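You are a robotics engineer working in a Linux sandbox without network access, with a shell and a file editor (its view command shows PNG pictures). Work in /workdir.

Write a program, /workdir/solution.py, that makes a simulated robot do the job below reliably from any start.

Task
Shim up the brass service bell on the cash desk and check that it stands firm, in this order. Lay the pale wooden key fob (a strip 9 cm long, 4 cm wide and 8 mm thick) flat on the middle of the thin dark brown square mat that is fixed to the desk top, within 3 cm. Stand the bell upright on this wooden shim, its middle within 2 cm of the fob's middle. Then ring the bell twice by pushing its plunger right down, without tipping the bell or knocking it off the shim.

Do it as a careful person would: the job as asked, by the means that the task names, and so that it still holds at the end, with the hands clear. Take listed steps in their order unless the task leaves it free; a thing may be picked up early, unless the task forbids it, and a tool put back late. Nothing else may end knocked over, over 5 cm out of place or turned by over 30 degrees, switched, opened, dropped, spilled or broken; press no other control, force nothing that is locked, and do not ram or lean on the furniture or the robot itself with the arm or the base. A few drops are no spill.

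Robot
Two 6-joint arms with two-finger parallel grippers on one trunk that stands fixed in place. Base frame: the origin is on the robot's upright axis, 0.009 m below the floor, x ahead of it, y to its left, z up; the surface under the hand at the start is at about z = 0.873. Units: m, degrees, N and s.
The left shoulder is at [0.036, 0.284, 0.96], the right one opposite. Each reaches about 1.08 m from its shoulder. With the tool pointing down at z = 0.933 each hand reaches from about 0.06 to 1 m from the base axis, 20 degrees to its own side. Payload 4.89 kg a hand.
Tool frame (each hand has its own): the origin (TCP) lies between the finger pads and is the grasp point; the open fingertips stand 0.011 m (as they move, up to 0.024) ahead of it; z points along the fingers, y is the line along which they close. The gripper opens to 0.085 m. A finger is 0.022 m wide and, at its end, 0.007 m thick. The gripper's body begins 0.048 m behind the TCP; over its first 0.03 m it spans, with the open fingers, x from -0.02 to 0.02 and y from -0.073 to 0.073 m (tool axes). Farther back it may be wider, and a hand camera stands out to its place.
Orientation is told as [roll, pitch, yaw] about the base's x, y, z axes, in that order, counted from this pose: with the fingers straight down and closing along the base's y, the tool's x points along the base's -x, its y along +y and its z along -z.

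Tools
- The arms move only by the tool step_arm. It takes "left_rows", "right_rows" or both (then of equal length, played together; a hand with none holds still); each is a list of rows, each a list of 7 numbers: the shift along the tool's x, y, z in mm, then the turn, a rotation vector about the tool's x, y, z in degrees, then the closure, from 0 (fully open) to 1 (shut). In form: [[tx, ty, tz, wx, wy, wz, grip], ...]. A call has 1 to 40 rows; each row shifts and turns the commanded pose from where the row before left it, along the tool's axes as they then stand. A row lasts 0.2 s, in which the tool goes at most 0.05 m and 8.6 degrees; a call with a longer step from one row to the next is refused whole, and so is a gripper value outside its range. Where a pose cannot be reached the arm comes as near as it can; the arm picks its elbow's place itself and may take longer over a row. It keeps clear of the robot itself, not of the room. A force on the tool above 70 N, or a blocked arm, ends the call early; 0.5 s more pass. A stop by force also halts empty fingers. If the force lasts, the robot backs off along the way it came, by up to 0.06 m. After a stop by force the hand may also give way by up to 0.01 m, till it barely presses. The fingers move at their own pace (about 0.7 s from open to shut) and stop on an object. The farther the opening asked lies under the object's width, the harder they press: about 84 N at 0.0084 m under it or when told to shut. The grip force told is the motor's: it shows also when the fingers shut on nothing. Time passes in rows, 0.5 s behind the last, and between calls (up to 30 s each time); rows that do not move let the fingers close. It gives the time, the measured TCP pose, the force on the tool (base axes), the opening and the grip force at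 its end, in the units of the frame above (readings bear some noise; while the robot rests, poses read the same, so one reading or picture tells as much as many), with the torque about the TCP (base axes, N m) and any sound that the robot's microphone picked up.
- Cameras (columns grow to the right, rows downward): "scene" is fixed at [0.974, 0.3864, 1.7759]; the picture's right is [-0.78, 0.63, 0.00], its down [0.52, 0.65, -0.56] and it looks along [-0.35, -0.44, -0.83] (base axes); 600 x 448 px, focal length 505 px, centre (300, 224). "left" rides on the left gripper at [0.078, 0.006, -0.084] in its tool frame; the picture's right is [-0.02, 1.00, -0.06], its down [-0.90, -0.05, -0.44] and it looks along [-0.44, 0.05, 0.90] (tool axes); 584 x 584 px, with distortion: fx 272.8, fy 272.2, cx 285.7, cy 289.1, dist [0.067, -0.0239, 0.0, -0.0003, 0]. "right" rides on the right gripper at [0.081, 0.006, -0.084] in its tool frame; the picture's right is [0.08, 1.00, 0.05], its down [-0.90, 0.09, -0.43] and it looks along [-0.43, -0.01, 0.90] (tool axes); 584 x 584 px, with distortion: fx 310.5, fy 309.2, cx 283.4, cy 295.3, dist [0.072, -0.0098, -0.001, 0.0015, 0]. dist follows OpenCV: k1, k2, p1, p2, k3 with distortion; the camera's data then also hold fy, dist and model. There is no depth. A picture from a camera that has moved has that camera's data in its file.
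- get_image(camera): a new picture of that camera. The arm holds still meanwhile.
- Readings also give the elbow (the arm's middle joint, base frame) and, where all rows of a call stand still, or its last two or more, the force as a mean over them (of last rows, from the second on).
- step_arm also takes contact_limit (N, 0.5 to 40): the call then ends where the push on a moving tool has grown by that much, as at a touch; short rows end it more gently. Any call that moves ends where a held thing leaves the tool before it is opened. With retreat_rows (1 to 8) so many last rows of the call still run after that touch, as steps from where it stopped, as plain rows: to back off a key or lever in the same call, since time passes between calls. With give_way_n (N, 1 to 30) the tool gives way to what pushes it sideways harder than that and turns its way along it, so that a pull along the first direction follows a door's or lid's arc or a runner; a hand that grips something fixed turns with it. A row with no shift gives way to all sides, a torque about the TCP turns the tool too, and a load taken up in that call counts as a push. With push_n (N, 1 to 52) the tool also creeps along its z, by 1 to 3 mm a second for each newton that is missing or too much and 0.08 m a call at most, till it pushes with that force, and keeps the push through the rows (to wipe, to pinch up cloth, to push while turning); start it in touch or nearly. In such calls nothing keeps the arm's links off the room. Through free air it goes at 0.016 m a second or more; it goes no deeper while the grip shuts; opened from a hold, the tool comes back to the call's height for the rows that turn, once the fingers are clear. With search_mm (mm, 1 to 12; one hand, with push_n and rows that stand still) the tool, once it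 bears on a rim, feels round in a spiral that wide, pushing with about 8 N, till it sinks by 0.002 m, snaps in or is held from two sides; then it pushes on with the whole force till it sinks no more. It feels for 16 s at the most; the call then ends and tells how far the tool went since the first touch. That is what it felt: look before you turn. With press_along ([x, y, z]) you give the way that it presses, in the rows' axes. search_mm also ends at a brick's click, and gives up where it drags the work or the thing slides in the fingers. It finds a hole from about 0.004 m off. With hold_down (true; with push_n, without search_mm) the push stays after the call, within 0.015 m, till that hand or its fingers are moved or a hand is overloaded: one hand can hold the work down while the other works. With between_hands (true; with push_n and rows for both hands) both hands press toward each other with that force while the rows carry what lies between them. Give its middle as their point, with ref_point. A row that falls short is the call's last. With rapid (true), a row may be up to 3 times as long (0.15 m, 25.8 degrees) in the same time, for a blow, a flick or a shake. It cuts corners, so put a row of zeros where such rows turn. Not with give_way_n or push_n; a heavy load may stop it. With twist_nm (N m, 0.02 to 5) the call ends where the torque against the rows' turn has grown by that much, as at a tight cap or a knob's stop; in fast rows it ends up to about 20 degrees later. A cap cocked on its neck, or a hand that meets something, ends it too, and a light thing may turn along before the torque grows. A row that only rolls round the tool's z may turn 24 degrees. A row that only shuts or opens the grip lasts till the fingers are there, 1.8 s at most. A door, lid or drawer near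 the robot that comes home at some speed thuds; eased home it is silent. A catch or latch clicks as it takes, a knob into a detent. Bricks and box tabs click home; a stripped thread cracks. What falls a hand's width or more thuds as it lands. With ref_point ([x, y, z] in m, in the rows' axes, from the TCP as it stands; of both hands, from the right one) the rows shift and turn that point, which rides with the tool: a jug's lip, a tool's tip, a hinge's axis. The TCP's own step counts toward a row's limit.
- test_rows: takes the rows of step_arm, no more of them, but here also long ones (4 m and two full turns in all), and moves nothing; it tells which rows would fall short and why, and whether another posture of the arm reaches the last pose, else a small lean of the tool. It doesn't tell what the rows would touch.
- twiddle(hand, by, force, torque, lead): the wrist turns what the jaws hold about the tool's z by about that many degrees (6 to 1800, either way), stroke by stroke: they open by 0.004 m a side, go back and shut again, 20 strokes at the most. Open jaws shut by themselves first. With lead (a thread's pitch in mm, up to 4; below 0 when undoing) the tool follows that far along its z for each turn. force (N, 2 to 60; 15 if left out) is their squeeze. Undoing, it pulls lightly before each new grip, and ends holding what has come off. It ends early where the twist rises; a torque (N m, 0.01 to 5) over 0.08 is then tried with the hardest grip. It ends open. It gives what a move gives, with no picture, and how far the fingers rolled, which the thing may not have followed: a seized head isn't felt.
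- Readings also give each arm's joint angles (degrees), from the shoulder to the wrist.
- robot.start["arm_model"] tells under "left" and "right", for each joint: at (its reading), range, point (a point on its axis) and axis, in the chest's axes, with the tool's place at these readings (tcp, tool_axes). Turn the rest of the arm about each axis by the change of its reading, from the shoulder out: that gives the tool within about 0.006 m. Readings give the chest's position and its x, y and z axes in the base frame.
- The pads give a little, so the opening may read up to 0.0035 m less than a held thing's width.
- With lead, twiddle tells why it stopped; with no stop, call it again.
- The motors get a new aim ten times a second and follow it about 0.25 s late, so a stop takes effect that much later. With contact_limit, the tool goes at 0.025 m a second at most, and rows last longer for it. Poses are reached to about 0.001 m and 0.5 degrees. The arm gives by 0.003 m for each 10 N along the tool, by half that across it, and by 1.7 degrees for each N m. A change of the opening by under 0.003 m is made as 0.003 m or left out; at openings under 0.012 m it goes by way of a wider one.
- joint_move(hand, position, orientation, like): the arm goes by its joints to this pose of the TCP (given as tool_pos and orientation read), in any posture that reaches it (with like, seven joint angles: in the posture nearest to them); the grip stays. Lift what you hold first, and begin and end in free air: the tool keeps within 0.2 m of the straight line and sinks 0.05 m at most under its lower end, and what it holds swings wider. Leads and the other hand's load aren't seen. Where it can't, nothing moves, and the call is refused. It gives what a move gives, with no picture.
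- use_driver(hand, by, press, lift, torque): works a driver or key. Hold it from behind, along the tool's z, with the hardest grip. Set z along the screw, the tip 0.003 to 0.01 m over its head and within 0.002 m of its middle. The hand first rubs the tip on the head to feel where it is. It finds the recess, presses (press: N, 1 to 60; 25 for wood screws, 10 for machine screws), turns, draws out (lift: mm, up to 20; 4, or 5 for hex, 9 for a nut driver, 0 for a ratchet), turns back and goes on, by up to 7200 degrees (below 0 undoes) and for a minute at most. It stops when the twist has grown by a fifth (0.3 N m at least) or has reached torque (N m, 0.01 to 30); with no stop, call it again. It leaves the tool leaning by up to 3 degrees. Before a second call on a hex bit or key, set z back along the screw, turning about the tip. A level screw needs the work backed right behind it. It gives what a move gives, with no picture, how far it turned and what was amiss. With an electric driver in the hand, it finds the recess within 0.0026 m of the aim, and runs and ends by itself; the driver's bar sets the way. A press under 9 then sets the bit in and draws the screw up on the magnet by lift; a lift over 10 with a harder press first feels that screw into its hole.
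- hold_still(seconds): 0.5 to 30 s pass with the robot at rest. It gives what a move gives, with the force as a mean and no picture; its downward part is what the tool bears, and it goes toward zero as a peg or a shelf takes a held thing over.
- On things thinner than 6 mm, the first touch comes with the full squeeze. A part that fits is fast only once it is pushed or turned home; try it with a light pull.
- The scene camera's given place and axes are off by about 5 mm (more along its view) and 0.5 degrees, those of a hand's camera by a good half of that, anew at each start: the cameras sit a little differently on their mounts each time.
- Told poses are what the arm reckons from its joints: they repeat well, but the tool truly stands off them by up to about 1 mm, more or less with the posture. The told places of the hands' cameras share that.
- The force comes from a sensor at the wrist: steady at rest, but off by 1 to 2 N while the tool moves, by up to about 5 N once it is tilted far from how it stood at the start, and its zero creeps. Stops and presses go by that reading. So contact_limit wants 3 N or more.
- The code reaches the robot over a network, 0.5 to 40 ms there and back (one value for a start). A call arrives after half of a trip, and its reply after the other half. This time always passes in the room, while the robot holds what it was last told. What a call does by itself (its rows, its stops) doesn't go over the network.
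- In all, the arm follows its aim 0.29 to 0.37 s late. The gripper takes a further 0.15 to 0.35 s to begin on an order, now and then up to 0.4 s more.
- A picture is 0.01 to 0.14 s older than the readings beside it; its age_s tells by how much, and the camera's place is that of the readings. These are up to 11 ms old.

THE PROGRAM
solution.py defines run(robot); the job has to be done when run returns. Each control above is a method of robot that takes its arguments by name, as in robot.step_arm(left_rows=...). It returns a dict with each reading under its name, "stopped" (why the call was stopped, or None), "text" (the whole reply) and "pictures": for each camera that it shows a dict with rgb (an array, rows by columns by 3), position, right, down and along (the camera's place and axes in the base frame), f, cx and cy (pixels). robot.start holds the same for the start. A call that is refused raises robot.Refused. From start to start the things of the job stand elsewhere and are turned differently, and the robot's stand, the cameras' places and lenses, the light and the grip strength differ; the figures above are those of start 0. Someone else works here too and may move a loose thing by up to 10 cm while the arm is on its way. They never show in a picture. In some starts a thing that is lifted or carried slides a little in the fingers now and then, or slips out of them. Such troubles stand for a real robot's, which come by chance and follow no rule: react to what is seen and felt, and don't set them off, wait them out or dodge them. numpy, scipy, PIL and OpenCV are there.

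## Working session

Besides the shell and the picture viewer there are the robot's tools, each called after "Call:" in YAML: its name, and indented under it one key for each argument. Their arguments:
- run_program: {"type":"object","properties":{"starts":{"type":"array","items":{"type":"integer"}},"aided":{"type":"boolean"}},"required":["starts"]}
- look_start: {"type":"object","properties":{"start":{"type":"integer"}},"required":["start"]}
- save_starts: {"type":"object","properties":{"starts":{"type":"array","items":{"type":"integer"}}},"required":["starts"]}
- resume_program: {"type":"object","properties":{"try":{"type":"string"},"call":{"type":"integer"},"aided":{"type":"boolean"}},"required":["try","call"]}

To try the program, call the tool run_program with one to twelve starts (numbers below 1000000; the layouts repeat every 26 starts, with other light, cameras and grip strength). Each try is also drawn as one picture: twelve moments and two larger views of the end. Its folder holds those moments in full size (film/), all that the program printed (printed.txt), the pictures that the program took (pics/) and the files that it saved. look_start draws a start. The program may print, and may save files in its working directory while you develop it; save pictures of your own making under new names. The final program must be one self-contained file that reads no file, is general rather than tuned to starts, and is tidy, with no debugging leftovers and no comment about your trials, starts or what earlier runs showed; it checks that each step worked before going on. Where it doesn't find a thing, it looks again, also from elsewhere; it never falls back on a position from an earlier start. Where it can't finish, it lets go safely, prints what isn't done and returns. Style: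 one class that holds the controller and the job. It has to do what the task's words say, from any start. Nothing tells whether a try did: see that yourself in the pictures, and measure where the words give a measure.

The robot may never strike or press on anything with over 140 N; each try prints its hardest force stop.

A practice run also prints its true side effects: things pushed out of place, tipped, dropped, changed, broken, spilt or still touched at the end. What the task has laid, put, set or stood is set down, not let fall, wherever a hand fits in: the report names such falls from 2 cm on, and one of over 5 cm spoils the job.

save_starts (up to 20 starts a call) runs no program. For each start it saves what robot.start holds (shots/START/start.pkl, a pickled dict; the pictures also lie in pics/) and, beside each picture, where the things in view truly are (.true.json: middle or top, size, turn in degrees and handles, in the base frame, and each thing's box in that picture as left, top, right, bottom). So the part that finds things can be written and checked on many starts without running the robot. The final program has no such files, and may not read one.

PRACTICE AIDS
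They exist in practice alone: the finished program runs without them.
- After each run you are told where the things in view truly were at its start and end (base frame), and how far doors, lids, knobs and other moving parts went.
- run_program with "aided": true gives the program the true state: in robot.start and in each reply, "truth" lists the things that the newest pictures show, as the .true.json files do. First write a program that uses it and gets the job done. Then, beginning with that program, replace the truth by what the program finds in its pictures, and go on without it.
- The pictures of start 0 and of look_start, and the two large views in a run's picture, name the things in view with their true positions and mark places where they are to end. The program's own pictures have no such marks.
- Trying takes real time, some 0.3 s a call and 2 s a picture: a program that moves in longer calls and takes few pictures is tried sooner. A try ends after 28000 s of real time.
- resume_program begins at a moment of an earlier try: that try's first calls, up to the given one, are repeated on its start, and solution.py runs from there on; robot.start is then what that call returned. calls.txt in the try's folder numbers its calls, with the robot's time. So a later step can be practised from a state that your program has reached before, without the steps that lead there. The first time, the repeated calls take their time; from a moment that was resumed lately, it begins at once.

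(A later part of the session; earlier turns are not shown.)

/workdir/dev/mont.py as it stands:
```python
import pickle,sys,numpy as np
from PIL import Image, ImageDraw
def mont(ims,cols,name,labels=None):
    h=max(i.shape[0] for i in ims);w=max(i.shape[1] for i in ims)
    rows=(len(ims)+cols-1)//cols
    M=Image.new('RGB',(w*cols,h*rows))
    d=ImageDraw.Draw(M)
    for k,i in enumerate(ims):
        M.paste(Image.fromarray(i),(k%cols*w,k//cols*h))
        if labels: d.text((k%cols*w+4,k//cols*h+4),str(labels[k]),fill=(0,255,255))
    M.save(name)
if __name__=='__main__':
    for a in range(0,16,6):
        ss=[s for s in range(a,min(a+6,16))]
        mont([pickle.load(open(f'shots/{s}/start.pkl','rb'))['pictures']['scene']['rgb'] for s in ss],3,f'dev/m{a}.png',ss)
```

View /workdir/dev/bells.png

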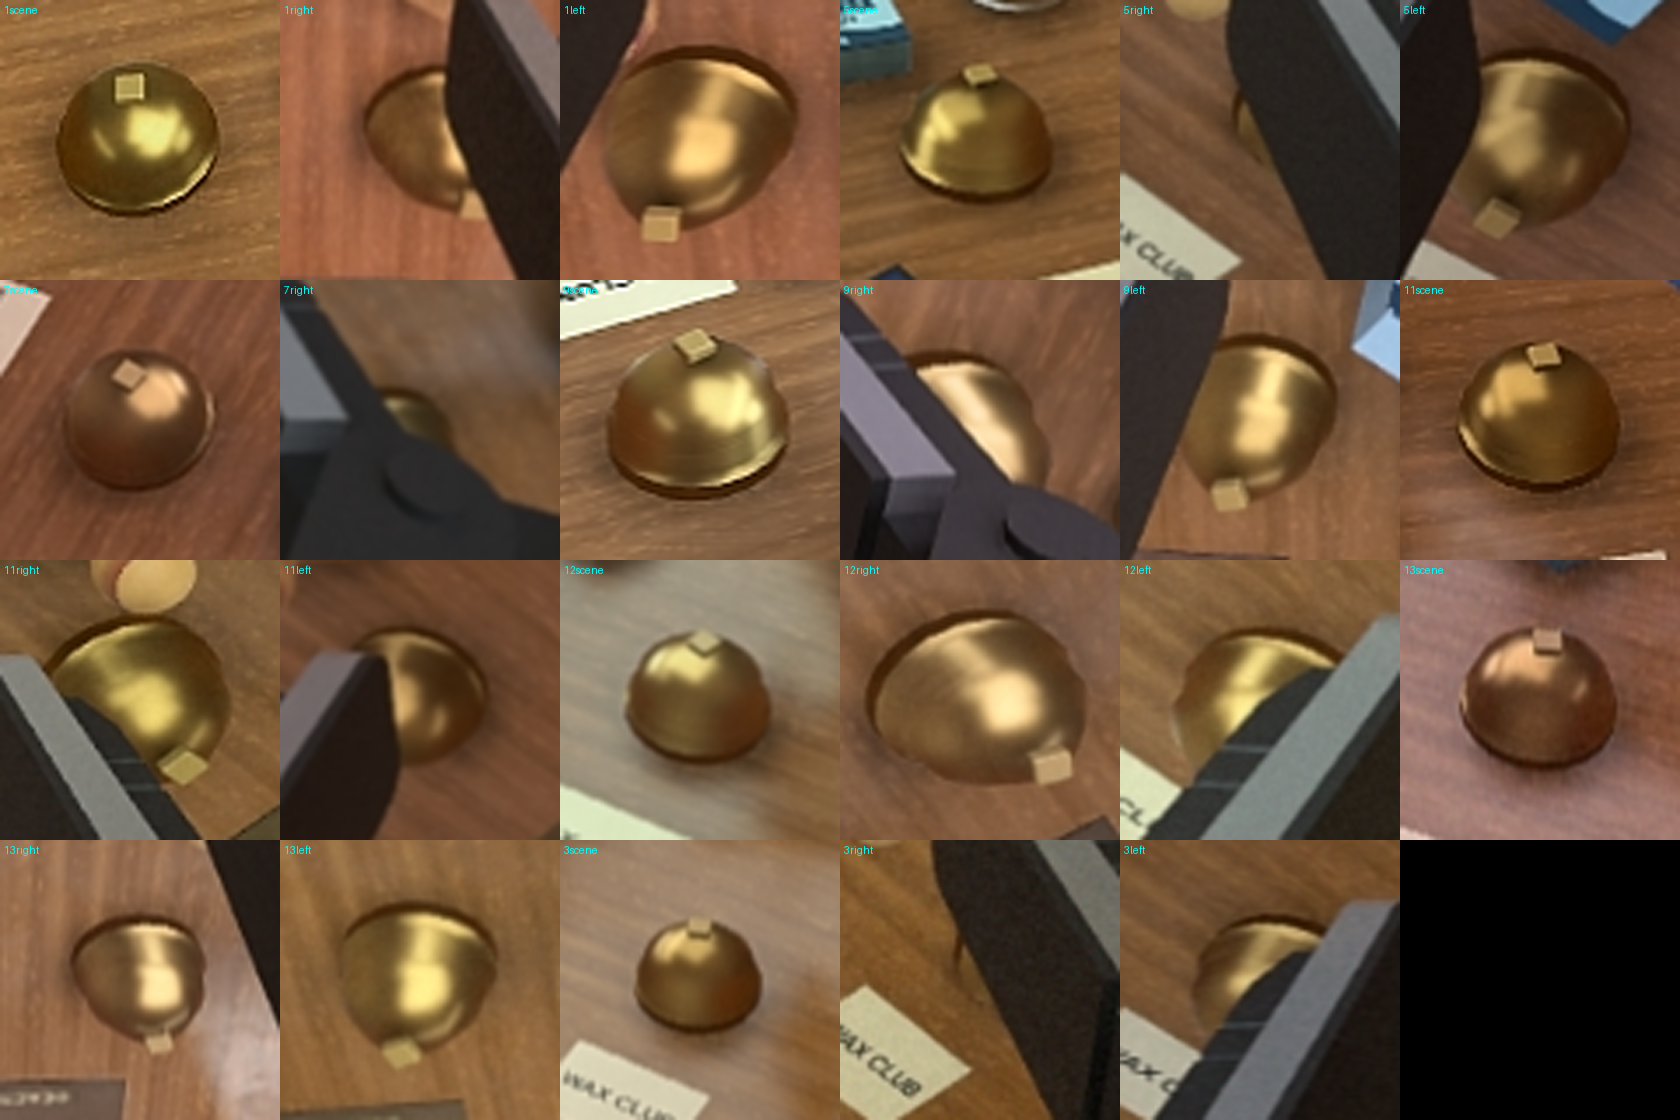

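```bash
cd /workdir; cat > dev/kin.py <<'E'
import numpy as np, pickle, json
from scipy.spatial.transform import Rotation as Rot
def frame(h,t):
    h,t=np.radians([h,t]);u=np.array([np.cos(h),np.sin(h),0]);e=np.array([0,0,1.])
    x=np.cos(t)*u+np.sin(t)*e;z=np.sin(t)*u-np.cos(t)*e
    return np.stack([x,np.cross(z,x),z],1)
J=[0,1,3,4,5,6]
class Arm:
    def __init__(s,st,hand):
        m=st['arm_model'][hand];c=np.array(st['chest position'])
        s.at=np.array(m['at'])[J];s.rng=np.array(m['range'])[J];s.P=np.array(m['point'])[J]+c;s.A=np.array(m['axis'])[J]
        s.A/=np.linalg.norm(s.A,axis=1)[:,None]
        s.tcp=np.array(m['tcp'])+c;s.R=Rot.from_matrix(np.array(m['tool_axes']).T).as_matrix()
    def fk(s,q):
        R=np.eye(3);t=np.zeros(3);P=[];A=[]
        Rs=Rot.from_rotvec(s.A*np.radians(q-s.at)[:,None]).as_matrix()
        for p,a,r in zip(s.P,s.A,Rs):
            P.append(R@p+t);A.append(R@a)
            t=t+R@(p-r@p);R=R@r
        return R@s.tcp+t,R@s.R,np.array(P),np.array(A)
    def ik(s,p,R,q):
        q=q.copy()
        for i in range(60):
            p0,R0,P,A=s.fk(q)
            e=np.r_[p-p0,0.3*Rot.from_matrix(R@R0.T).as_rotvec()]
            if np.linalg.norm(e)<2e-4: return q
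            Jm=np.vstack([np.cross(A,p0-P).T,0.3*A.T])
            d=np.degrees(np.linalg.solve(Jm.T@Jm+1e-5*np.eye(6),Jm.T@e))
            q+=d*min(1,20/np.abs(d).max());q[2]=max(q[2],2)
        return None
def load(i):
    s=pickle.load(open(f'/workdir/shots/{i}/start.pkl','rb'))
    T={}
    for c in ['left','right','scene']:
        T.update({t['name']:t for t in json.load(open(f'/workdir/shots/{i}/pics/000_{c}.true.json'))['things']})
    return s,T
if __name__=='__main__':
  np.set_printoptions(precision=3,suppress=True,linewidth=200)
  for i in [0,3,7,13,1]:
    s,T=load(i);m=np.array(T['label deactivator pad']['top'])
    hand='left' if m[1]>0 else 'right';a=Arm(s,hand)
    rad=np.degrees(np.arctan2(m[1]-a.P[0,1],m[0]-a.P[0,0]))
    for d in [-40,-25,-10,0,10,25,40]:
        for t in range(0,75,2):
            q=a.at.copy();q[5]=180
            q=a.ik(m+[0,0,.02],frame(rad+d,t),q)
            if q is not None and q[2]>18:
                P=a.fk(q)[2]
                print(i,hand,round(rad),d,'tilt',t,q.round(0),'elbow,w1,w2 z',P[2:5,2]-m[2]);break
E
python3 dev/kin.py
```

```text
0 left -24 -40 tilt 24 [ 11.  70.  21. 107.  71. 130.] elbow,w1,w2 z [0.228 0.215 0.215]
0 left -24 -25 tilt 20 [ 13.  70.  21. 108.  78. 146.] elbow,w1,w2 z [0.229 0.219 0.219]
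0 left -24 -10 tilt 18 [ 14.  71.  20. 108.  84. 161.] elbow,w1,w2 z [0.226 0.221 0.221]
0 left -24 0 tilt 18 [ 15.  70.  21. 109.  87. 172.] elbow,w1,w2 z [0.228 0.22  0.22 ]
0 left -24 10 tilt 18 [ 16.  71.  20. 109.  91. 182.] elbow,w1,w2 z [0.225 0.219 0.219]
0 left -24 25 tilt 20 [ 17.  71.  21. 111.  96. 198.] elbow,w1,w2 z [0.225 0.215 0.215]
0 left -24 40 tilt 24 [ 19.  72.  20. 112. 104. 213.] elbow,w1,w2 z [0.22  0.207 0.207]
3 left -24 -40 tilt 32 [ 10.  73.  22. 115.  65. 131.] elbow,w1,w2 z [0.223 0.191 0.191]
3 left -24 -25 tilt 26 [ 12.  73.  21. 115.  75. 146.] elbow,w1,w2 z [0.225 0.201 0.201]
3 left -24 -10 tilt 24 [ 14.  72.  21. 116.  82. 162.] elbow,w1,w2 z [0.228 0.202 0.202]
3 left -24 0 tilt 24 [ 15.  72.  22. 118.  87. 172.] elbow,w1,w2 z [0.23  0.201 0.201]
3 left -24 10 tilt 24 [ 16.  73.  21. 118.  91. 182.] elbow,w1,w2 z [0.225 0.2   0.2  ]
3 left -24 25 tilt 26 [ 18.  74.  19. 118.  98. 197.] elbow,w1,w2 z [0.218 0.196 0.196]
3 left -24 40 tilt 32 [ 21.  75.  19. 121. 108. 212.] elbow,w1,w2 z [0.209 0.18  0.18 ]
7 left -21 -25 tilt 50 [  8.  79.  19. 141.  61. 153.] elbow,w1,w2 z [0.165 0.108 0.108]
7 left -21 -10 tilt 44 [ 11.  77.  20. 139.  76. 165.] elbow,w1,w2 z [0.177 0.127 0.127]
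7 left -21 0 tilt 44 [ 13.  77.  21. 142.  84. 174.] elbow,w1,w2 z [0.18  0.125 0.125]
7 left -21 10 tilt 44 [ 15.  79.  18. 141.  92. 182.] elbow,w1,w2 z [0.17  0.125 0.125]
7 left -21 25 tilt 56 [ 18.  82.  19. 154. 108. 193.] elbow,w1,w2 z [0.146 0.074 0.074]
13 right 21 -25 tilt 52 [ 17.  73.  19. 142. 107. 194.] elbow,w1,w2 z [0.107 0.092 0.092]
13 right 21 -10 tilt 46 [ 14.  70.  22. 138.  92. 182.] elbow,w1,w2 z [0.129 0.116 0.116]
13 right 21 0 tilt 44 [ 12.  70.  20. 134.  84. 174.] elbow,w1,w2 z [0.13  0.125 0.125]
13 right 21 10 tilt 44 [ 10.  71.  19. 132.  76. 165.] elbow,w1,w2 z [0.126 0.127 0.127]
13 right 21 25 tilt 50 [  7.  71.  21. 135.  61. 153.] elbow,w1,w2 z [0.121 0.108 0.108]
1 right 20 -40 tilt 30 [ 17.  69.  20. 114. 107. 213.] elbow,w1,w2 z [0.181 0.187 0.187]
1 right 20 -25 tilt 24 [ 14.  69.  18. 110.  98. 197.] elbow,w1,w2 z [0.18  0.202 0.202]
1 right 20 -10 tilt 22 [ 13.  68.  18. 109.  91. 182.] elbow,w1,w2 z [0.184 0.207 0.207]
1 right 20 0 tilt 22 [ 12.  68.  20. 109.  87. 172.] elbow,w1,w2 z [0.189 0.207 0.207]
1 right 20 10 tilt 22 [ 11.  68.  19. 107.  83. 162.] elbow,w1,w2 z [0.186 0.209 0.209]
1 right 20 25 tilt 24 [  9.  68.  19. 106.  76. 146.] elbow,w1,w2 z [0.185 0.207 0.207]
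1 right 20 40 tilt 30 [  7.  67.  22. 108.  66. 130.] elbow,w1,w2 z [0.19  0.197 0.197]
```

```bash
cd /workdir; cat > dev/base.py <<'E'
import numpy as np, pickle
from scipy.spatial.transform import Rotation as Rot
np.set_printoptions(precision=4,suppress=True,linewidth=200)
R0=np.diag([-1.,1,-1]);UP=np.array([0,0,1.])
def frame(h,t):
    h,t=np.radians([h,t]);u=np.array([np.cos(h),np.sin(h),0])
    x=np.cos(t)*u+np.sin(t)*UP;z=np.sin(t)*u-np.cos(t)*UP
    return np.stack([x,np.cross(z,x),z],1)
class B:
    def __init__(s,robot,hand,h=None,t=0,grip=0):
        s.r=robot;s.last=robot.start;s.hand=hand
        s.p=np.array(s.last[hand+'_tool_pos']);s.h=h if h is not None else (-180 if hand=='left' else 180);s.t=t;s.grip=grip;s.n=0
        s.T={};s.upd(s.last)
    def upd(s,r):
        tr=r.get('truth')
        if isinstance(tr,dict): tr=tr.get('things')
        for t in tr or []: s.T[t['name']]=t
    def g(s,k): return np.array(s.last[s.hand+'_'+k])
    def R(s): return Rot.from_euler('xyz',s.g('orientation'),degrees=True).as_matrix()@R0
    def move(s,p=None,h=None,t=None,grip=None,step=0.04,rest=0,tag='',**kw):
        p=s.p if p is None else np.array(p,float);h=s.h if h is None else h;t=s.t if t is None else t
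        if grip is not None: s.grip=grip
        n=int(max(1,np.ceil(np.linalg.norm(p-s.p)/step),np.ceil(np.hypot(h-s.h,t-s.t)/8)))
        rows=[];Rp=frame(s.h,s.t)
        for k in range(1,n+1):
            Rn=frame(s.h+(h-s.h)*k/n,s.t+(t-s.t)*k/n)
            rows.append([*map(float,Rp.T@(p-s.p)/n*1000),*map(float,Rot.from_matrix(Rp.T@Rn).as_rotvec(degrees=True)),s.grip]);Rp=Rn
        rows+=[[0]*6+[s.grip]]*rest
        for i in range(0,len(rows),40):
            s.last=s.r.step_arm(**{s.hand+'_rows':rows[i:i+40]},**kw)
            if s.last['stopped']: break
        s.p,s.h,s.t=p,h,t
        print(tag,'t',s.last['time_s'],'pos',s.g('tool_pos'),'err',(s.g('tool_pos')-p)*1000,'rot',Rot.from_matrix(s.R()@frame(h,t).T).as_rotvec(degrees=True).round(1),'F',s.g('force'),'w',s.g('width'),s.g('finger_force'),'q',s.g('joint angles'),s.last['stopped'],list(s.last.get('pictures',{})))
        extra=[l for l in s.last['text'].split('\n') if not l.startswith(('left_','right_','chest','time_s'))]
        if extra: print('    ',extra)
        if s.last['stopped']: s.p=s.g('tool_pos')
        s.upd(s.last)
        return s.last
    def pic(s,cam=None,tag=''):
        cam=cam or s.hand
        r=s.r.get_image(camera=cam);s.upd(r)
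        pickle.dump(dict(pic=r['pictures'][cam],cam=cam,T=s.T,tag=tag,read={k:v for k,v in s.last.items() if k not in('pictures','truth')}),open(f'v{s.n:02d}.pkl','wb'));s.n+=1
        return r
    def show(s,*names):
        for n in names: print('   ',{k:v for k,v in s.T[n].items() if k in('name','centre','yaw','tilt','foot_top_z','now')})
E
cat > dev/e1.py <<'E'
def run(robot):
    s=B(robot,'left')
    T=s.T;fob=np.array(T['wooden key fob']['centre']);bell=np.array(T['service bell']['centre']);mat=np.array(T['label deactivator pad']['top'])
    z=T['service bell']['foot_top_z'][0]
    s.move([bell[0]-.1,bell[1]+.05,z+.3],h=-90,tag='a');r=s.pic();print(list(r),r['text'])
    s.move([fob[0],fob[1],z+.25],h=-60,t=10,tag='b');s.pic()
    s.move([bell[0]-.1,bell[1],z+.25],h=-35,t=20,tag='c');s.pic()
    s.move([mat[0]-.13,mat[1]+.08,z+.2],h=-35,t=30,tag='d');s.pic();s.pic('scene')
    s.move([mat[0]-.2,mat[1]-.05,z+.2],h=-10,t=70,tag='e');s.pic();s.pic('scene')
    s.move([bell[0],bell[1],z+.12],h=-45,t=22,tag='f');s.pic()
    s.move([bell[0],bell[1],z+.07],tag='f2');s.pic()
    s.move(grip=1,tag='shut');s.pic()
    s.move(grip=.5,tag='half');s.pic()
    s.move(grip=0,tag='open')
    Z=frame(s.h,s.t)[:,2]
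    for hh in [0.017,0.024,0.032]:
        s.pic('scene');bell=np.array(T['service bell']['centre'])
        p=np.array([bell[0]-Z[0]*.004,bell[1]-Z[1]*.004,z+hh])
        s.move(p+UP*.03,rest=2)
        s.move(p,contact_limit=6,step=.005,tag='down')
        s.move(grip=1,rest=2,tag='grip');s.pic();s.show('service bell')
        s.move(p+UP*.015,step=.005,rest=3,tag='lift');s.pic();s.show('service bell')
        s.move(rest=30,tag='wait');s.pic();s.show('service bell')
        s.move(p,contact_limit=4,step=.002,tag='down')
        s.move(grip=0,tag='open')
        s.move(p+UP*.07)
    s.pic();s.pic('scene');s.show('service bell','service bell plunger')
    s.move(grip=1,t=0,p=[bell[0],bell[1],z+.1])
    top=np.array(T['service bell plunger']['handles'][0])
    s.move(top+UP*.032,rest=2)
    for k in range(14):
        s.move(s.p-UP*.001,rest=2,tag='press');s.pic();s.show('service bell plunger')
        if s.g('force')[2]>15: break
    s.move(s.p+UP*.05,tag='up')
E
cat dev/base.py dev/e1.py > solution.py
```

```text
(no output)
```

Call:
run_program:
  starts: [0]
  aided: true

```text
start 0: the program ran to its end; ended at 102 s after 90 calls; force stops 0; side effects: none; picture: runs/002_start0/film.png
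truly, at the start (base frame, m): wooden key fob middle [0.562, -0.218, 0.877], turned 36.0 degrees; label deactivator pad top [0.95, 0.029, 0.875], turned -48.0 degrees; service bell middle [0.751, -0.049, 0.894], turned -60.0 degrees; service bell plunger middle [0.751, -0.049, 0.921], slid to -0.0 (shut 0.0, open 0.003); near desk security case lid middle [0.668, -0.32, 0.93], turned to -0.0 degrees (shut 0.0, open 105.0); security case middle [0.668, -0.32, 0.9], turned -63.0 degrees; sunglasses middle [0.675, -0.316, 0.897], turned -63.0 degrees; gift card middle [0.493, -0.158, 0.874], turned 53.0 degrees; surf wax box middle [0.634, 0.052, 0.885], turned 47.0 degrees; bearing box middle [0.559, -0.106, 0.884], turned 56.0 degrees; rubber stamp middle [0.717, -0.138, 0.91], turned -56.0 degrees; sunblock tin middle [0.737, 0.119, 0.885], turned -176.0 degrees; ink pad middle [0.816, -0.226, 0.879], turned -42.0 degrees; bank card middle [0.809, 0.214, 0.874], turned 65.0 degrees
truly, at the end (base frame, m): wooden key fob middle [0.562, -0.218, 0.877], turned 36.0 degrees; label deactivator pad top [0.95, 0.029, 0.875], turned -48.0 degrees; service bell middle [0.751, -0.049, 0.894], turned -60.0 degrees; service bell plunger middle [0.751, -0.049, 0.921], slid to -0.0 (shut 0.0, open 0.003); sunblock tin middle [0.737, 0.119, 0.885], turned -176.0 degrees; surf wax box middle [0.634, 0.052, 0.885], turned 47.0 degrees; rubber stamp middle [0.717, -0.138, 0.91], turned -56.0 degrees; loyalty card middle [0.84, -0.132, 0.873], turned 42.0 degrees; bank card middle [0.809, 0.214, 0.874], turned 65.0 degrees; bearing box middle [0.559, -0.106, 0.884], turned 56.0 degrees; near desk security case lid middle [0.668, -0.32, 0.93], turned to -0.0 degrees (shut 0.0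, open 105.0); ink pad middle [0.816, -0.226, 0.879], turned -42.0 degrees; security case middle [0.668, -0.32, 0.9], turned -63.0 degrees; sunglasses middle [0.675, -0.316, 0.897], turned -63.0 degrees; gift card middle [0.493, -0.158, 0.874], turned 53.0 degrees
truly, parts that move: service bell plunger slides from 0 (shut) to 3 (open) mm: -0 at the start, -0 to -0 on the way, -0 at the end; near desk security case lid turns from 0 (shut) to 105 (open) degrees: -0 at the start, -0 to -0 on the way, -0 at the end
t joints allow a turn about the tool's z of: [310.0, -30.0]"]
    {'name': 'service bell plunger', 'centre': [0.751, -0.049, 0.921], 'now': -0.0}
press t 93.7 pos [0.7404 0.0358 0.9534] err [-10.6  84.8   6.4] rot [  6.   18.9 -13.1] F [ 1.9 -0.4  0.3] w 0.0 62.9 q [ 20.   60.2   0.   23.4  63.8  91.4 142. ] None []
     ["left joints allow a turn about the tool's z of: [310.0, -30.0]"]
    {'name': 'service bell plunger', 'centre': [0.751, -0.049, 0.921], 'now': -0.0}
press t 95.0 pos [0.7402 0.0357 0.9523] err [-10.8  84.7   6.3] rot [  6.   18.9 -13.1] F [1.5 0.  0.8] w 0.0 62.7 q [ 20.   60.2   0.   23.6  64.   91.4 142. ] None []
     ["left joints allow a turn about the tool's z of: [310.0, -30.0]"]
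    {'name': 'service bell plunger', 'centre': [0.751, -0.049, 0.921], 'now': -0.0}
press t 96.4 pos [0.7394 0.0364 0.9514] err [-11.6  85.4   6.4] rot [  6.   18.9 -13.1] F [1.4 0.1 0.4] w 0.0 62.7 q [ 20.   59.8   0.   24.5  64.5  91.4 142. ] None []
     ["left joints allow a turn about the tool's z of: [310.0, -30.0]"]
    {'name': 'service bell plunger', 'centre': [0.751, -0.049, 0.921], 'now': -0.0}
press t 97.7 pos [0.7395 0.0365 0.9505] err [-11.5  85.5   6.5] rot [  6.   18.9 -13.1] F [ 1.6 -0.6  0.4] w 0.0 62.0 q [ 20.   59.8   0.   24.7  64.7  91.4 142. ] None []
     ["left joints allow a turn about the tool's z of: [310.0, -30.0]"]
    {'name': 'service bell plunger', 'centre': [0.751, -0.049, 0.921], 'now': -0.0}
press t 99.0 pos [0.7395 0.0364 0.9495] err [-11.5  85.4   6.5] rot [  6.   18.9 -13.1] F [ 2.3 -0.5  0.1] w 0.0 62.8 q [ 20.   59.7   0.   24.9  64.8  91.4 142. ] None []
     ["left joints allow a turn about the tool's z of: [310.0, -30.0]"]
    {'name': 'service bell plunger', 'centre': [0.751, -0.049, 0.921], 'now': -0.0}
press t 100.4 pos [0.7387 0.0371 0.9486] err [-12.3  86.1   6.6] rot [  6.   18.9 -13.1] F [ 1.8 -0.3  0.4] w 0.0 63.1 q [ 20.   59.4   0.   25.6  65.3  91.4 142. ] None []
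     ["left joints allow a turn about the tool's z of: [310.0, -30.0]"]
    {'name': 'service bell plunger', 'centre': [0.751, -0.049, 0.921], 'now': -0.0}
up t 101.5 pos [0.7479 0.0322 0.9796] err [ -3.1  81.2 -12.4] rot [  5.9  18.9 -13.1] F [1.6 0.2 0. ] w 0.0 63.4 q [ 20.1  67.9   0.    4.1  52.3  91.4 142.1] None []
     ['left hand out of reach, approached as far as the arm can: row 2 (row 2: joint 3 at its end (1 is at the shoulder); short by 0.018 m and 0.0 degrees)', "left joints allow a turn about the tool's z of: [310.0, -30.0]"]
```

```bash
cd /workdir; ls runs/*; head -60 runs/002_start0/printed.txt | cut -c1-400
```

```text
calls.txt
film
film.png
pics
printed.txt
solution.py
v00.pkl
v01.pkl
v02.pkl
v03.pkl
v04.pkl
v05.pkl
v06.pkl
v07.pkl
v08.pkl
v09.pkl
v10.pkl
v11.pkl
v12.pkl
v13.pkl
v14.pkl
v15.pkl
v16.pkl
v17.pkl
v18.pkl
v19.pkl
v20.pkl
v21.pkl
v22.pkl
v23.pkl
v24.pkl
v25.pkl
v26.pkl
v27.pkl
v28.pkl
v29.pkl
v30.pkl
v31.pkl
v32.pkl
v33.pkl
v34.pkl
v35.pkl
v36.pkl
v37.pkl
v38.pkl
a t 3.1 pos [0.6503 0.0011 1.1734] err [-0.7  0.1  0.4] rot [0.3 0.1 0.1] F [0.2 1.  0.5] w 0.0851 0.1 q [ 24.8  33.3   0.   41.8  74.9  90.3 114.9] None []
     ["left joints allow a turn about the tool's z of: [290.0, -60.0]"]
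['stopped', 'text', 'taken', 'truth', 'pictures'] taken
b t 5.3 pos [ 0.5619 -0.2191  1.123 ] err [-0.1 -1.1  0. ] rot [0.1 0.1 0.1] F [ 0.4  0.5 -0.4] w 0.0851 0.1 q [ 41.4  40.    0.   41.2  90.6  86.8 161.7] None []
     ["left joints allow a turn about the tool's z of: [330.0, -10.0]"]
c t 7.1 pos [ 0.6509 -0.0484  1.1232] err [-0.1  0.6  0.2] rot [-0.1 -0.2 -0.2] F [-0.1 -0.1  0.9] w 0.0851 0.1 q [ 27.3  24.    0.   70.7 114.7  87.3 172.6] None []
     ["left joints allow a turn about the tool's z of: [340.0, 0.0]"]
d t 9.0 pos [0.8198 0.1088 1.0733] err [-0.2 -0.2  0.3] rot [ 0.  -0.1 -0.2] F [-1.4 -0.2  0. ] w 0.0851 0.0 q [  9.1  31.1   0.   71.7 130.4  77.3 157. ] None []
     ["left joints allow a turn about the tool's z of: [330.0, -10.0]"]
e t 10.6 pos [0.7854 0.0456 1.0732] err [35.4 66.6  0.2] rot [  6.2  19.2 -12.9] F [-0.3  0.3 -0.7] w 0.0851 0.1 q [ 16.4  28.8   0.   88.5 167.1  85.3 175.3] None []
     ['left hand out of reach, approached as far as the arm can: row 4 (row 4: joint 6 at its end (1 is at the shoulder); short by 0.026 m and 8.0 degrees)', "left joints allow a turn about the tool's z of: [350.0, 0.0]"]
f t 13.0 pos [0.7546 0.0289 0.9965] err [ 3.6 77.9  3.5] rot [  6.3  19.2 -13.1] F [ 0.5 -0.4  0.4] w 0.0851 0.1 q [ 16.1  44.6   0.   48.9  90.2  78.4 139.8] None []
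     ["left joints allow a turn about the tool's z of: [310.0, -30.0]"]
f2 t 14.1 pos [0.7391 0.0364 0.9488] err [-11.9  85.4   5.8] rot [  6.3  19.2 -13. ] F [ 0.9 -0.6  0.8] w 0.0851 0.1 q [ 15.9  42.8   0.   59.1  98.5  78.4 139.6] None []
     ["left joints allow a turn about the tool's z of: [310.0, -30.0]"]
shut t 16.1 pos [0.7391 0.0364 0.9488] err [-11.9  85.4   5.8] rot [  6.3  19.2 -13. ] F [ 0.6 -0.7  0.8] w 0.0 66.7 q [ 15.9  42.8   0.   59.1  98.5  78.5 139.7] None []
     ["left joints allow a turn about the tool's z of: [310.0, -30.0]"]
half t 17.6 pos [0.7391 0.0364 0.9488] err [-11.9  85.4   5.8] rot [  6.3  19.2 -13. ] F [ 0.3 -0.8  0.9] w 0.0419 0.2 q [ 15.9  42.8   0.   59.1  98.5  78.5 139.7] None []
     ["left joints allow a turn about the tool's z of: [310.0, -30.0]"]
open t 19.1 pos [0.7391 0.0364 0.9488] err [-11.9  85.4   5.8] rot [  6.3  19.2 -13. ] F [ 0.6 -0.5  0.6] w 0.0851 0.0 q [ 15.9  42.8   0.   59.1  98.5  78.5 139.7] None []
     ["left joints allow a turn about the tool's z of: [310.0, -30.0]"]
 t 20.5 pos [0.7309 0.0405 0.9279] err [-19.0405  88.4405   7.9   ] rot [  6.3  19.2 -13. ] F [0.6 0.5 0.5] w 0.0851 0.1 q [ 15.8  42.2   0.   63.3 102.1  78.5 139.5] None []
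     ["left joints allow a turn about the tool's z of: [310.0, -30.0]"]
down t 22.6 pos [0.7217 0.0448 0.8997] err [-28.2405  92.7405   9.7   ] rot [  6.3  19.2 -13. ] F [ 0.7 -0.3  1. ] w 0.0851 0.0 q [ 15.7  42.    0.   68.  106.6  78.5 139.4] None []
     ["left joints allow a turn about the tool's z of: [310.0, -30.0]"]
grip t 24.6 pos [0.7219 0.0451 0.8996] err [-28.0405  93.0405   9.6   ] rot [  6.4  19.  -12.9] F [ 0.1 -0.5  0.9] w 0.0 61.6 q [ 15.7  41.9   0.   68.1 106.7  78.6 139.4] None []
     ["left joints allow a turn about the tool's z of: [310.0, -30.0]"]
    {'name': 'service bell', 'centre': [0.751, -0.049, 0.894], 'yaw': -60.0, 'tilt': 0, 'foot_top_z': [0.873, 0.915]}
lift t 26.8 pos [0.7262 0.0431 0.9133] err [-23.7405  91.0405   8.3   ] rot [  6.4  19.  -12.9] F [ 0.8 -0.1 -0.2] w 0.0 61.2 q [ 15.8  42.    0.   65.8 104.5  78.6 139.5] None []
     ["left joints allow a turn about the tool's z of: [310.0, -30.0]"]
    {'name': 'service bell', 'centre': [0.751, -0.049, 0.894], 'yaw': -60.0, 'tilt': 0, 'foot_top_z': [0.873, 0.915]}
wait t 33.7 pos [0.7262 0.0431 0.9133] err [-23.7405  91.0405   8.3   ] rot [  6.4  19.  -12.9] F [ 0.9  0.  -0.2] w 0.0 61.9 q [ 15.8  42.    0.   65.8 104.5  78.6 139.5] None []
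     ["left joints allow a turn about the tool's z of: [310.0, -30.0]"]
    {'name': 'service bell', 'centre': [0.751, -0.049, 0.894], 'yaw': -60.0, 'tilt': 0, 'foot_top_z': [0.873, 0.915]}
down t 36.0 pos [0.7217 0.0452 0.8994] err [-28.2405  93.1405   9.4   ] rot [  6.3  19.1 -12.9] F [0.7 0.1 0.4] w 0.0 60.6 q [ 15.7  41.9   0.   68.1 106.7  78.6 139.4] None []
     ["left joints allow a turn about the tool's z of: [310.0, -30.0]"]
open t 37.7 pos [0.7216 0.0452 0.8995] err [-28.3405  93.1405   9.5   ] rot [  6.3  19.1 -12.9] F [ 0.8 -0.8  0.1] w 0.0851 0.1 q [ 15.7  41.9   0.   68.1 106.7  78.6 139.4] None []
     ["left joints allow a turn about the tool's z of: [310.0, -30.0]"]
 t 38.8 pos [0.7431 0.0353 0.9653] err [-6.8405 83.2405  5.3   ] rot [  6.5  19.1 -12.9] F [-0.4  0.3 -0.7] w 0.0851 0.0 q [ 16.   42.9   0.   56.4  96.1  78.6 139.7] None []
     ["left joints allow a turn about the tool's z of: [310.0, -30.0]"]
 t 40.2 pos [0.7324 0.0399 0.9345] err [-17.5405  87.8405   7.5   ] rot [  6.3  19.1 -12.9] F [ 0.8 -0.1  0. ] w 0.0851 0.0 q [ 15.9  42.1   0.   62.4 101.2  78.6 139.6] None []
     ["left joints allow a turn about the tool's z of: [310.0, -30.0]"]
down t 42.2 pos [0.7236 0.044  0.9062] err [-26.3405  91.9405   9.2   ] rot [  6.4  19.  -12.9] F [0.6 0.2 0.2] w 0.0851 0.0 q [ 15.7  41.9   0.   67.1 105.7  78.6 139.5] None []
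     ["left joints allow a turn about the tool's z of: [310.0, -30.0]"]
grip t 44.7 pos [0.7238 0.044  0.9065] err [-26.1405  91.9405   9.5   ] rot [  6.4  19.  -12.9] F [ 0.2 -0.1  0.1] w 0.0 60.1 q [ 15.7  41.9   0.   67.1 105.7  78.6 139.5] None []
     ["left joints allow a turn about the tool's z of: [310.0, -30.0]"]
    {'name': 'service bell', 'centre': [0.751, -0.049, 0.894], 'yaw': -60.0, 'tilt': 0, 'foot_top_z': [0.873, 0.915]}
lift t 46.9 pos [0.7283 0.0419 0.9207] err [-21.6405  89.8405   8.7   ] rot [  6.4  19.  -12.9] F [ 0.6 -0.2  0.6] w 0.0 59.5 q [ 15.8  42.    0.   64.7 103.4  78.6 139.5] None []
     ["left joints allow a turn about the tool's z of: [310.0, -30.0]"]
    {'name': 'service bell', 'centre': [0.751, -0.049, 0.894], 'yaw': -60.0, 'tilt': 0, 'foot_top_z': [0.873, 0.915]}
wait t 53.8 pos [0.7283 0.0419 0.9207] err [-21.6405  89.8405   8.7   ] rot [  6.4  19.  -12.9] F [ 0.4 -0.3  0.6] w 0.0 59.5 q [ 15.8  42.    0.   64.7 103.4  78.6 139.5] None []
     ["left joints allow a turn about the tool's z of: [310.0, -30.0]"]
    {'name': 'service bell', 'centre': [0.751, -0.049, 0.894], 'yaw': -60.0, 'tilt': 0, 'foot_top_z': [0.873, 0.915]}
down t 56.1 pos [0.7241 0.0444 0.9068] err [-25.8405  92.3405   9.8   ] rot [  6.4  19.  -12.9] F [0.6 0.2 0.2] w 0.0 59.3 q [ 15.7  41.9   0.   67.  105.7  78.6 139.5] None []
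     ["left joints allow a turn about the tool's z of: [310.0, -30.0]"]
open t 57.8 pos [0.7241 0.0444 0.9068] err [-25.8405  92.3405   9.8   ] rot [  6.4  19.1 -12.8] F [0.3 0.3 0.4] w 0.0851 0.1 q [ 15.7  41.9   0.   67.  105.7  78.6 139.5] None []
     ["left joints allow a turn about the tool's z of: [310.0, -30.0]"]
 t 58.9 pos [0.7449 0.0342 0.9719] err [-5.0405 82.1405  4.9   ] rot [  6.5  19.1 -12.9] F [ 0.4 -0.6  0.2] w 0.0851 0.0 q [ 16.   43.1   0.   55.1  95.   78.6 139.8] None []
     ["left joints allow a turn about the tool's z of: [310.0, -30.0]"]
 t 60.3 pos [0.736  0.0388 0.9426] err [-13.9405  86.7405   7.6   ] rot [  6.4  19.1 -12.8] F [0.5 0.  0.7] w 0.0851 0.0 q [ 15.9  42.3   0.   60.8  99.9  78.6 139.6] None []
```

```bash
cd /workdir; cat > dev/show.py <<'E'
import sys,pickle,glob
sys.path.insert(0,'/workdir/dev')
from mont import mont
d=glob.glob(f'/workdir/runs/{sys.argv[1]}_*')[0];ids=[int(a) for a in sys.argv[2:]]
mont([pickle.load(open(f'{d}/v{i:02d}.pkl','rb'))['pic']['rgb'] for i in ids],min(3,len(ids)),'/workdir/dev/show.png',ids)
E
python3 dev/show.py 002 1 2 3 5 6 9
```

```text
(no output)
```

View /workdir/dev/show.png

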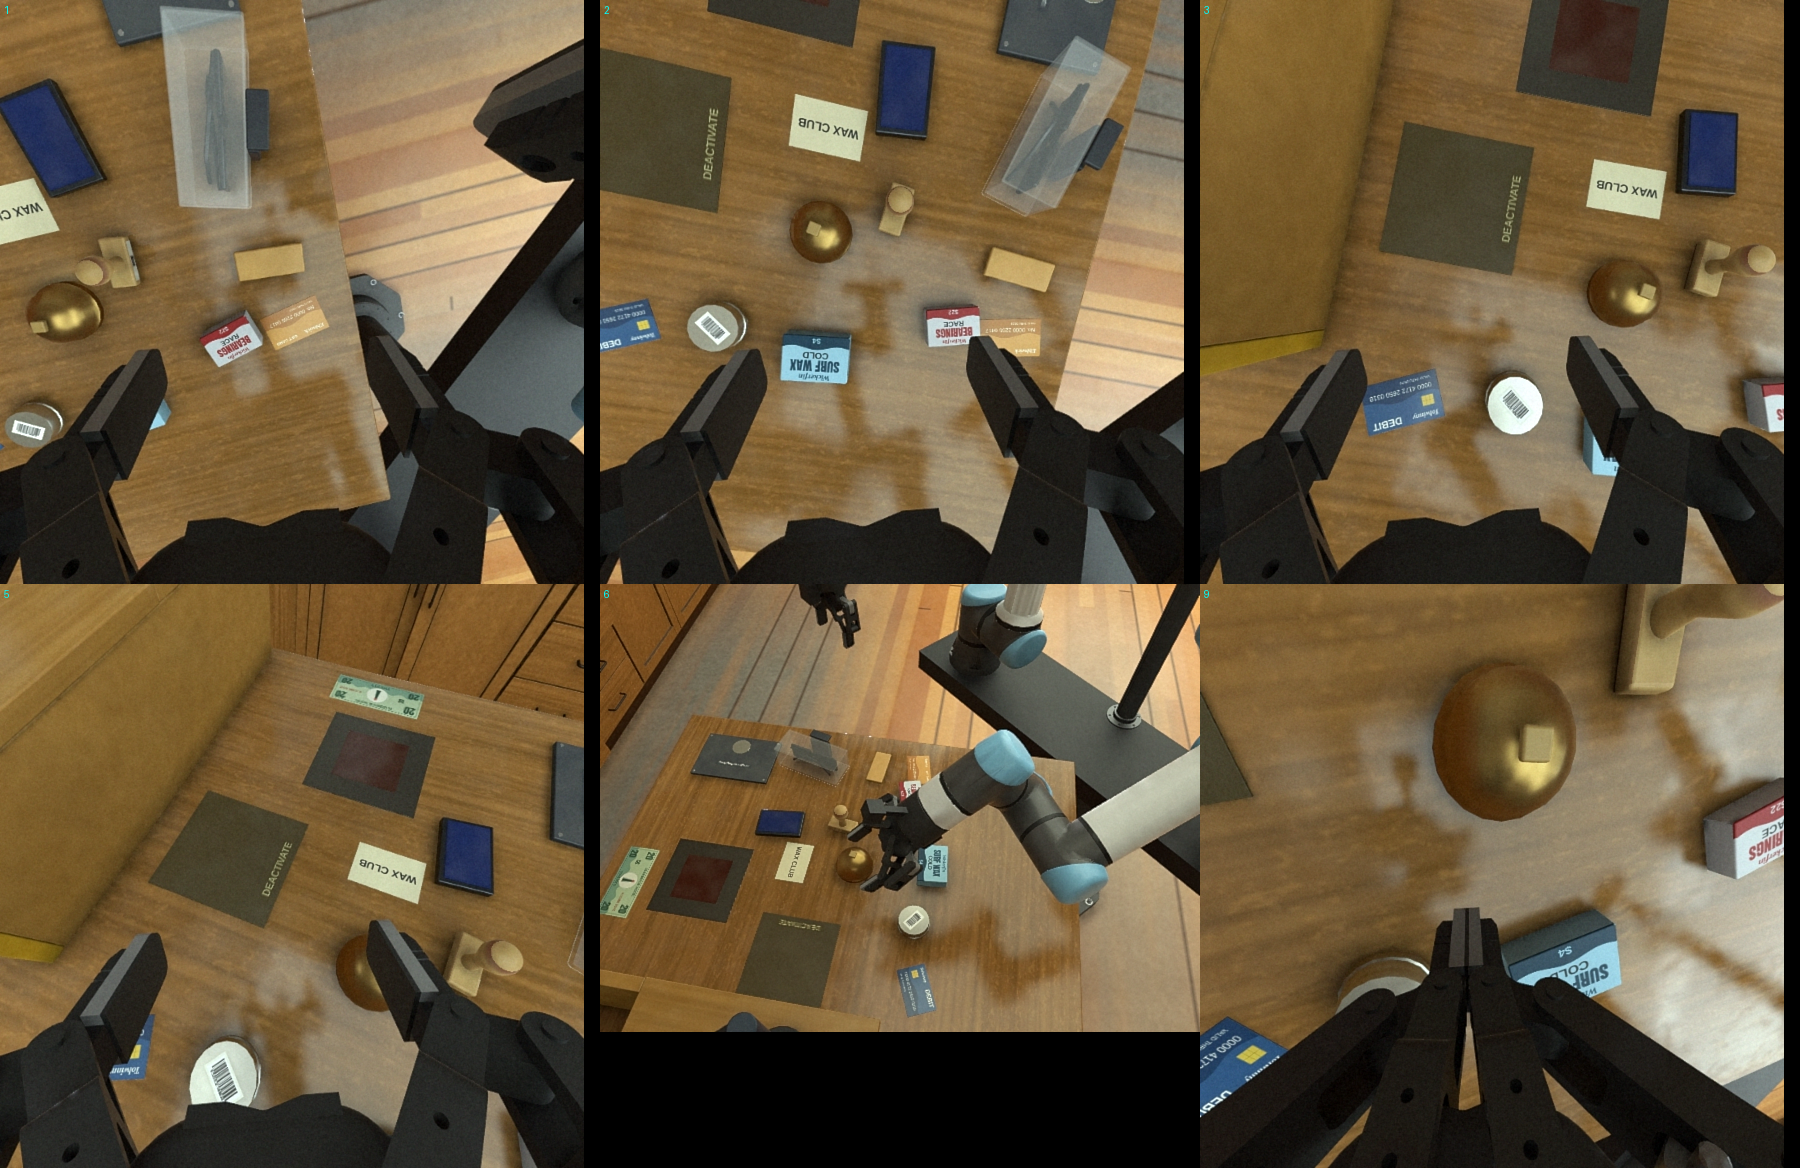

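```bash
cd /workdir; python3 - <<'E'
s=open('dev/base.py').read()
s=s.replace("class B:","LOG=open('log.txt','w')\ndef print(*a):\n    LOG.write(' '.join(map(str,a))+'\\n');LOG.flush()\nclass B:")
s=s.replace("s.T={};s.upd(s.last)","s.T={};s.upd(s.last);s.Rc=s.R()")
s=s.replace("rows=[];Rp=frame(s.h,s.t)","rows=[];Rp=s.Rc")
s=s.replace("if s.last['stopped']: s.p=s.g('tool_pos')","s.Rc=frame(h,t)\n        if s.last['stopped'] or 'out of reach' in s.last['text']: s.p=s.g('tool_pos');s.Rc=s.R()")
s=s.replace("'chest','time_s')","'chest','time_s','left joints','right joints')")
s=s.replace("(s.g('tool_pos')-p)*1000","((s.g('tool_pos')-p)*1000).round(1)").replace("'q',s.g('joint angles'),","'q',s.g('joint angles')[[3,6]],").replace(",list(s.last.get('pictures',{})))",")").replace("/8)))","/7)))")
open('dev/base.py','w').write(s)
E
cat > dev/e1.py <<'E'
def run(robot):
    s=B(robot,'left');T=s.T
    mat=np.array(T['label deactivator pad']['top']);sg=1 if mat[1]>0 else -1
    o=B(robot,'right' if sg>0 else 'left');o.move([.35,-sg*.55,o.p[2]+.05])
    s=B(robot,'left' if sg>0 else 'right');T=s.T
    bell=np.array(T['service bell']['centre'])
    z=T['service bell']['foot_top_z'][0]
    s.move([bell[0]-.1,bell[1]+sg*.05,z+.3],h=-90*sg,tag='a')
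    s.move([bell[0],bell[1],z+.12],h=-45*sg,t=25,tag='f');s.pic()
    s.move([bell[0],bell[1],z+.07],tag='f2');s.pic()
    Z=frame(s.h,s.t)[:,2]
    for hh in ([0.016,0.022,0.030] if sg>0 else [0.022,0.027,0.034]):
        bell=np.array(T['service bell']['centre'])
        p=np.array([bell[0]+Z[0]*.004,bell[1]+Z[1]*.004,z+hh])
        s.move(p+UP*.03,rest=2)
        s.move(p,contact_limit=6,step=.005,tag=f'down {hh}');p=s.p
        s.move(grip=1,rest=2,tag='grip');s.pic();s.show('service bell')
        s.move(p+UP*.015,step=.005,rest=3,tag='lift');s.show('service bell')
        s.move(rest=30,tag='wait');s.pic();s.show('service bell')
        s.move(p-UP*.003,contact_limit=4,step=.002,tag='down');s.move(rest=3)
        s.move(grip=0,tag='open')
        s.move(p+UP*.07)
    s.pic();s.show('service bell','service bell plunger')
    s.move(grip=1,t=0,p=[bell[0],bell[1],z+.1])
    top=np.array(T['service bell plunger']['handles'][0])
    s.move(top+UP*.028,rest=2)
    for k in range(14):
        s.move(s.p-UP*.001,rest=2,tag='press');s.show('service bell plunger')
        if s.g('force')[2]>12: break
    s.pic();s.pic('scene')
    s.move(s.p+UP*.05,tag='up')
E
cat dev/base.py dev/e1.py > solution.py
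```

```text
(no output)
```

Call:
run_program:
  starts: [0,13]
  aided: true

```text
start 0: the program ran to its end; ended at 94 s after 59 calls; force stops 0; side effects: desk bell plunger was not taken as far as it goes; picture: runs/003_start0/film.png
truly, at the start (base frame, m): wooden key fob middle [0.562, -0.218, 0.877], turned 36.0 degrees; label deactivator pad top [0.95, 0.029, 0.875], turned -48.0 degrees; service bell middle [0.751, -0.049, 0.894], turned -60.0 degrees; service bell plunger middle [0.751, -0.049, 0.921], slid to -0.0 (shut 0.0, open 0.003); near desk security case lid middle [0.668, -0.32, 0.93], turned to -0.0 degrees (shut 0.0, open 105.0); security case middle [0.668, -0.32, 0.9], turned -63.0 degrees; sunglasses middle [0.675, -0.316, 0.897], turned -63.0 degrees; gift card middle [0.493, -0.158, 0.874], turned 53.0 degrees; surf wax box middle [0.634, 0.052, 0.885], turned 47.0 degrees; bearing box middle [0.559, -0.106, 0.884], turned 56.0 degrees; rubber stamp middle [0.717, -0.138, 0.91], turned -56.0 degrees; sunblock tin middle [0.737, 0.119, 0.885], turned -176.0 degrees; ink pad middle [0.816, -0.226, 0.879], turned -42.0 degrees; bank card middle [0.809, 0.214, 0.874], turned 65.0 degrees
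truly, at the end (base frame, m): wooden key fob middle [0.562, -0.218, 0.877], turned 36.0 degrees; label deactivator pad top [0.95, 0.029, 0.875], turned -48.0 degrees; service bell middle [0.751, -0.049, 0.894], turned -59.0 degrees; service bell plunger middle [0.751, -0.049, 0.921], slid to -0.0 (shut 0.0, open 0.003); rubber stamp middle [0.717, -0.138, 0.91], turned -56.0 degrees; loyalty card middle [0.84, -0.132, 0.873], turned 42.0 degrees; surf wax box middle [0.634, 0.052, 0.885], turned 47.0 degrees; sunblock tin middle [0.737, 0.119, 0.885], turned -176.0 degrees; ink pad middle [0.816, -0.226, 0.879], turned -42.0 degrees; bearing box middle [0.559, -0.106, 0.884], turned 56.0 degrees; near desk security case lid middle [0.668, -0.32, 0.93], turned to -0.0 degrees (shut 0.0, open 105.0); sunglasses middle [0.675, -0.316, 0.897], turned -63.0 degrees; bank card middle [0.809, 0.214, 0.874], turned 65.0 degrees; security case middle [0.668, -0.32, 0.9], turned -63.0 degrees; gift card middle [0.493, -0.158, 0.874], turned 53.0 degrees
truly, parts that move: service bell plunger slides from 0 (shut) to 3 (open) mm: -0 at the start, -0 to 2.8 on the way, -0 at the end; near desk security case lid turns from 0 (shut) to 105 (open) degrees: -0 at the start, -0 to -0 on the way, -0 at the end

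start 13: the program crashed; ended at 6 s after 3 calls; force stops 0; side effects: none; picture: runs/003_start13/film.png
truly, at the start (base frame, m): wooden key fob middle [0.515, -0.006, 0.977], turned 11.0 degrees; label deactivator pad top [1.036, -0.052, 0.974], turned -86.0 degrees; service bell middle [0.816, 0.015, 0.996], turned -66.0 degrees; service bell plunger middle [0.816, 0.015, 1.027], slid to -0.0 (shut 0.0, open 0.003); near desk security case lid middle [0.499, -0.178, 1.037], turned to -0.0 degrees (shut 0.0, open 105.0); sunglasses middle [0.507, -0.176, 1.001], turned -81.0 degrees; security case middle [0.499, -0.178, 1.003], turned -81.0 degrees; gift card middle [0.493, 0.17, 0.973], turned 42.0 degrees; bearing box middle [0.595, 0.118, 0.985], turned -50.0 degrees; rubber stamp middle [0.619, 0.004, 1.014], turned -112.0 degrees; ink pad middle [0.65, -0.172, 0.979], turned -80.0 degrees
truly, at the end (base frame, m): wooden key fob middle [0.515, -0.006, 0.977], turned 11.0 degrees; label deactivator pad top [1.036, -0.052, 0.974], turned -86.0 degrees; service bell middle [0.816, 0.015, 0.996], turned -66.0 degrees; service bell plunger middle [0.816, 0.015, 1.027], slid to -0.0 (shut 0.0, open 0.003); rubber stamp middle [0.619, 0.004, 1.014], turned -112.0 degrees; near desk security case lid middle [0.499, -0.178, 1.037], turned to -0.0 degrees (shut 0.0, open 105.0); ink pad middle [0.65, -0.172, 0.979], turned -80.0 degrees; sunglasses middle [0.507, -0.176, 1.001], turned -81.0 degrees; bearing box middle [0.595, 0.118, 0.985], turned -50.0 degrees; loyalty card middle [0.827, -0.121, 0.973], turned 4.0 degrees; security case middle [0.499, -0.178, 1.003], turned -81.0 degrees; surf wax box middle [0.761, 0.162, 0.987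], turned -23.0 degrees; gift card middle [0.493, 0.17, 0.973], turned 42.0 degrees; sunblock tin middle [0.89, 0.196, 0.984], turned -31.0 degrees
truly, parts that move: service bell plunger slides from 0 (shut) to 3 (open) mm: -0 at the start, -0 to -0 on the way, -0 at the end; near desk security case lid turns from 0 (shut) to 105 (open) degrees: -0 at the start, -0 to -0 on the way, -0 at the end
Traceback (most recent call last):
  File "solution.py", line 58, in run
    s.move([bell[0],bell[1],z+.12],h=-45*sg,t=25,tag='f');s.pic()
    ~~~~~~^^^^^^^^^^^^^^^^^^^^^^^^^^^^^^^^^^^^^^^^^^^^^^^
  File "solution.py", line 33, in move
    s.last=s.r.step_arm(**{s.hand+'_rows':rows[i:i+40]},**kw)
           ~~~~~~~~~~~~^^^^^^^^^^^^^^^^^^^^^^^^^^^^^^^^^^^^^^
Refused: row 1 steps farther than a row can; nothing moved
```

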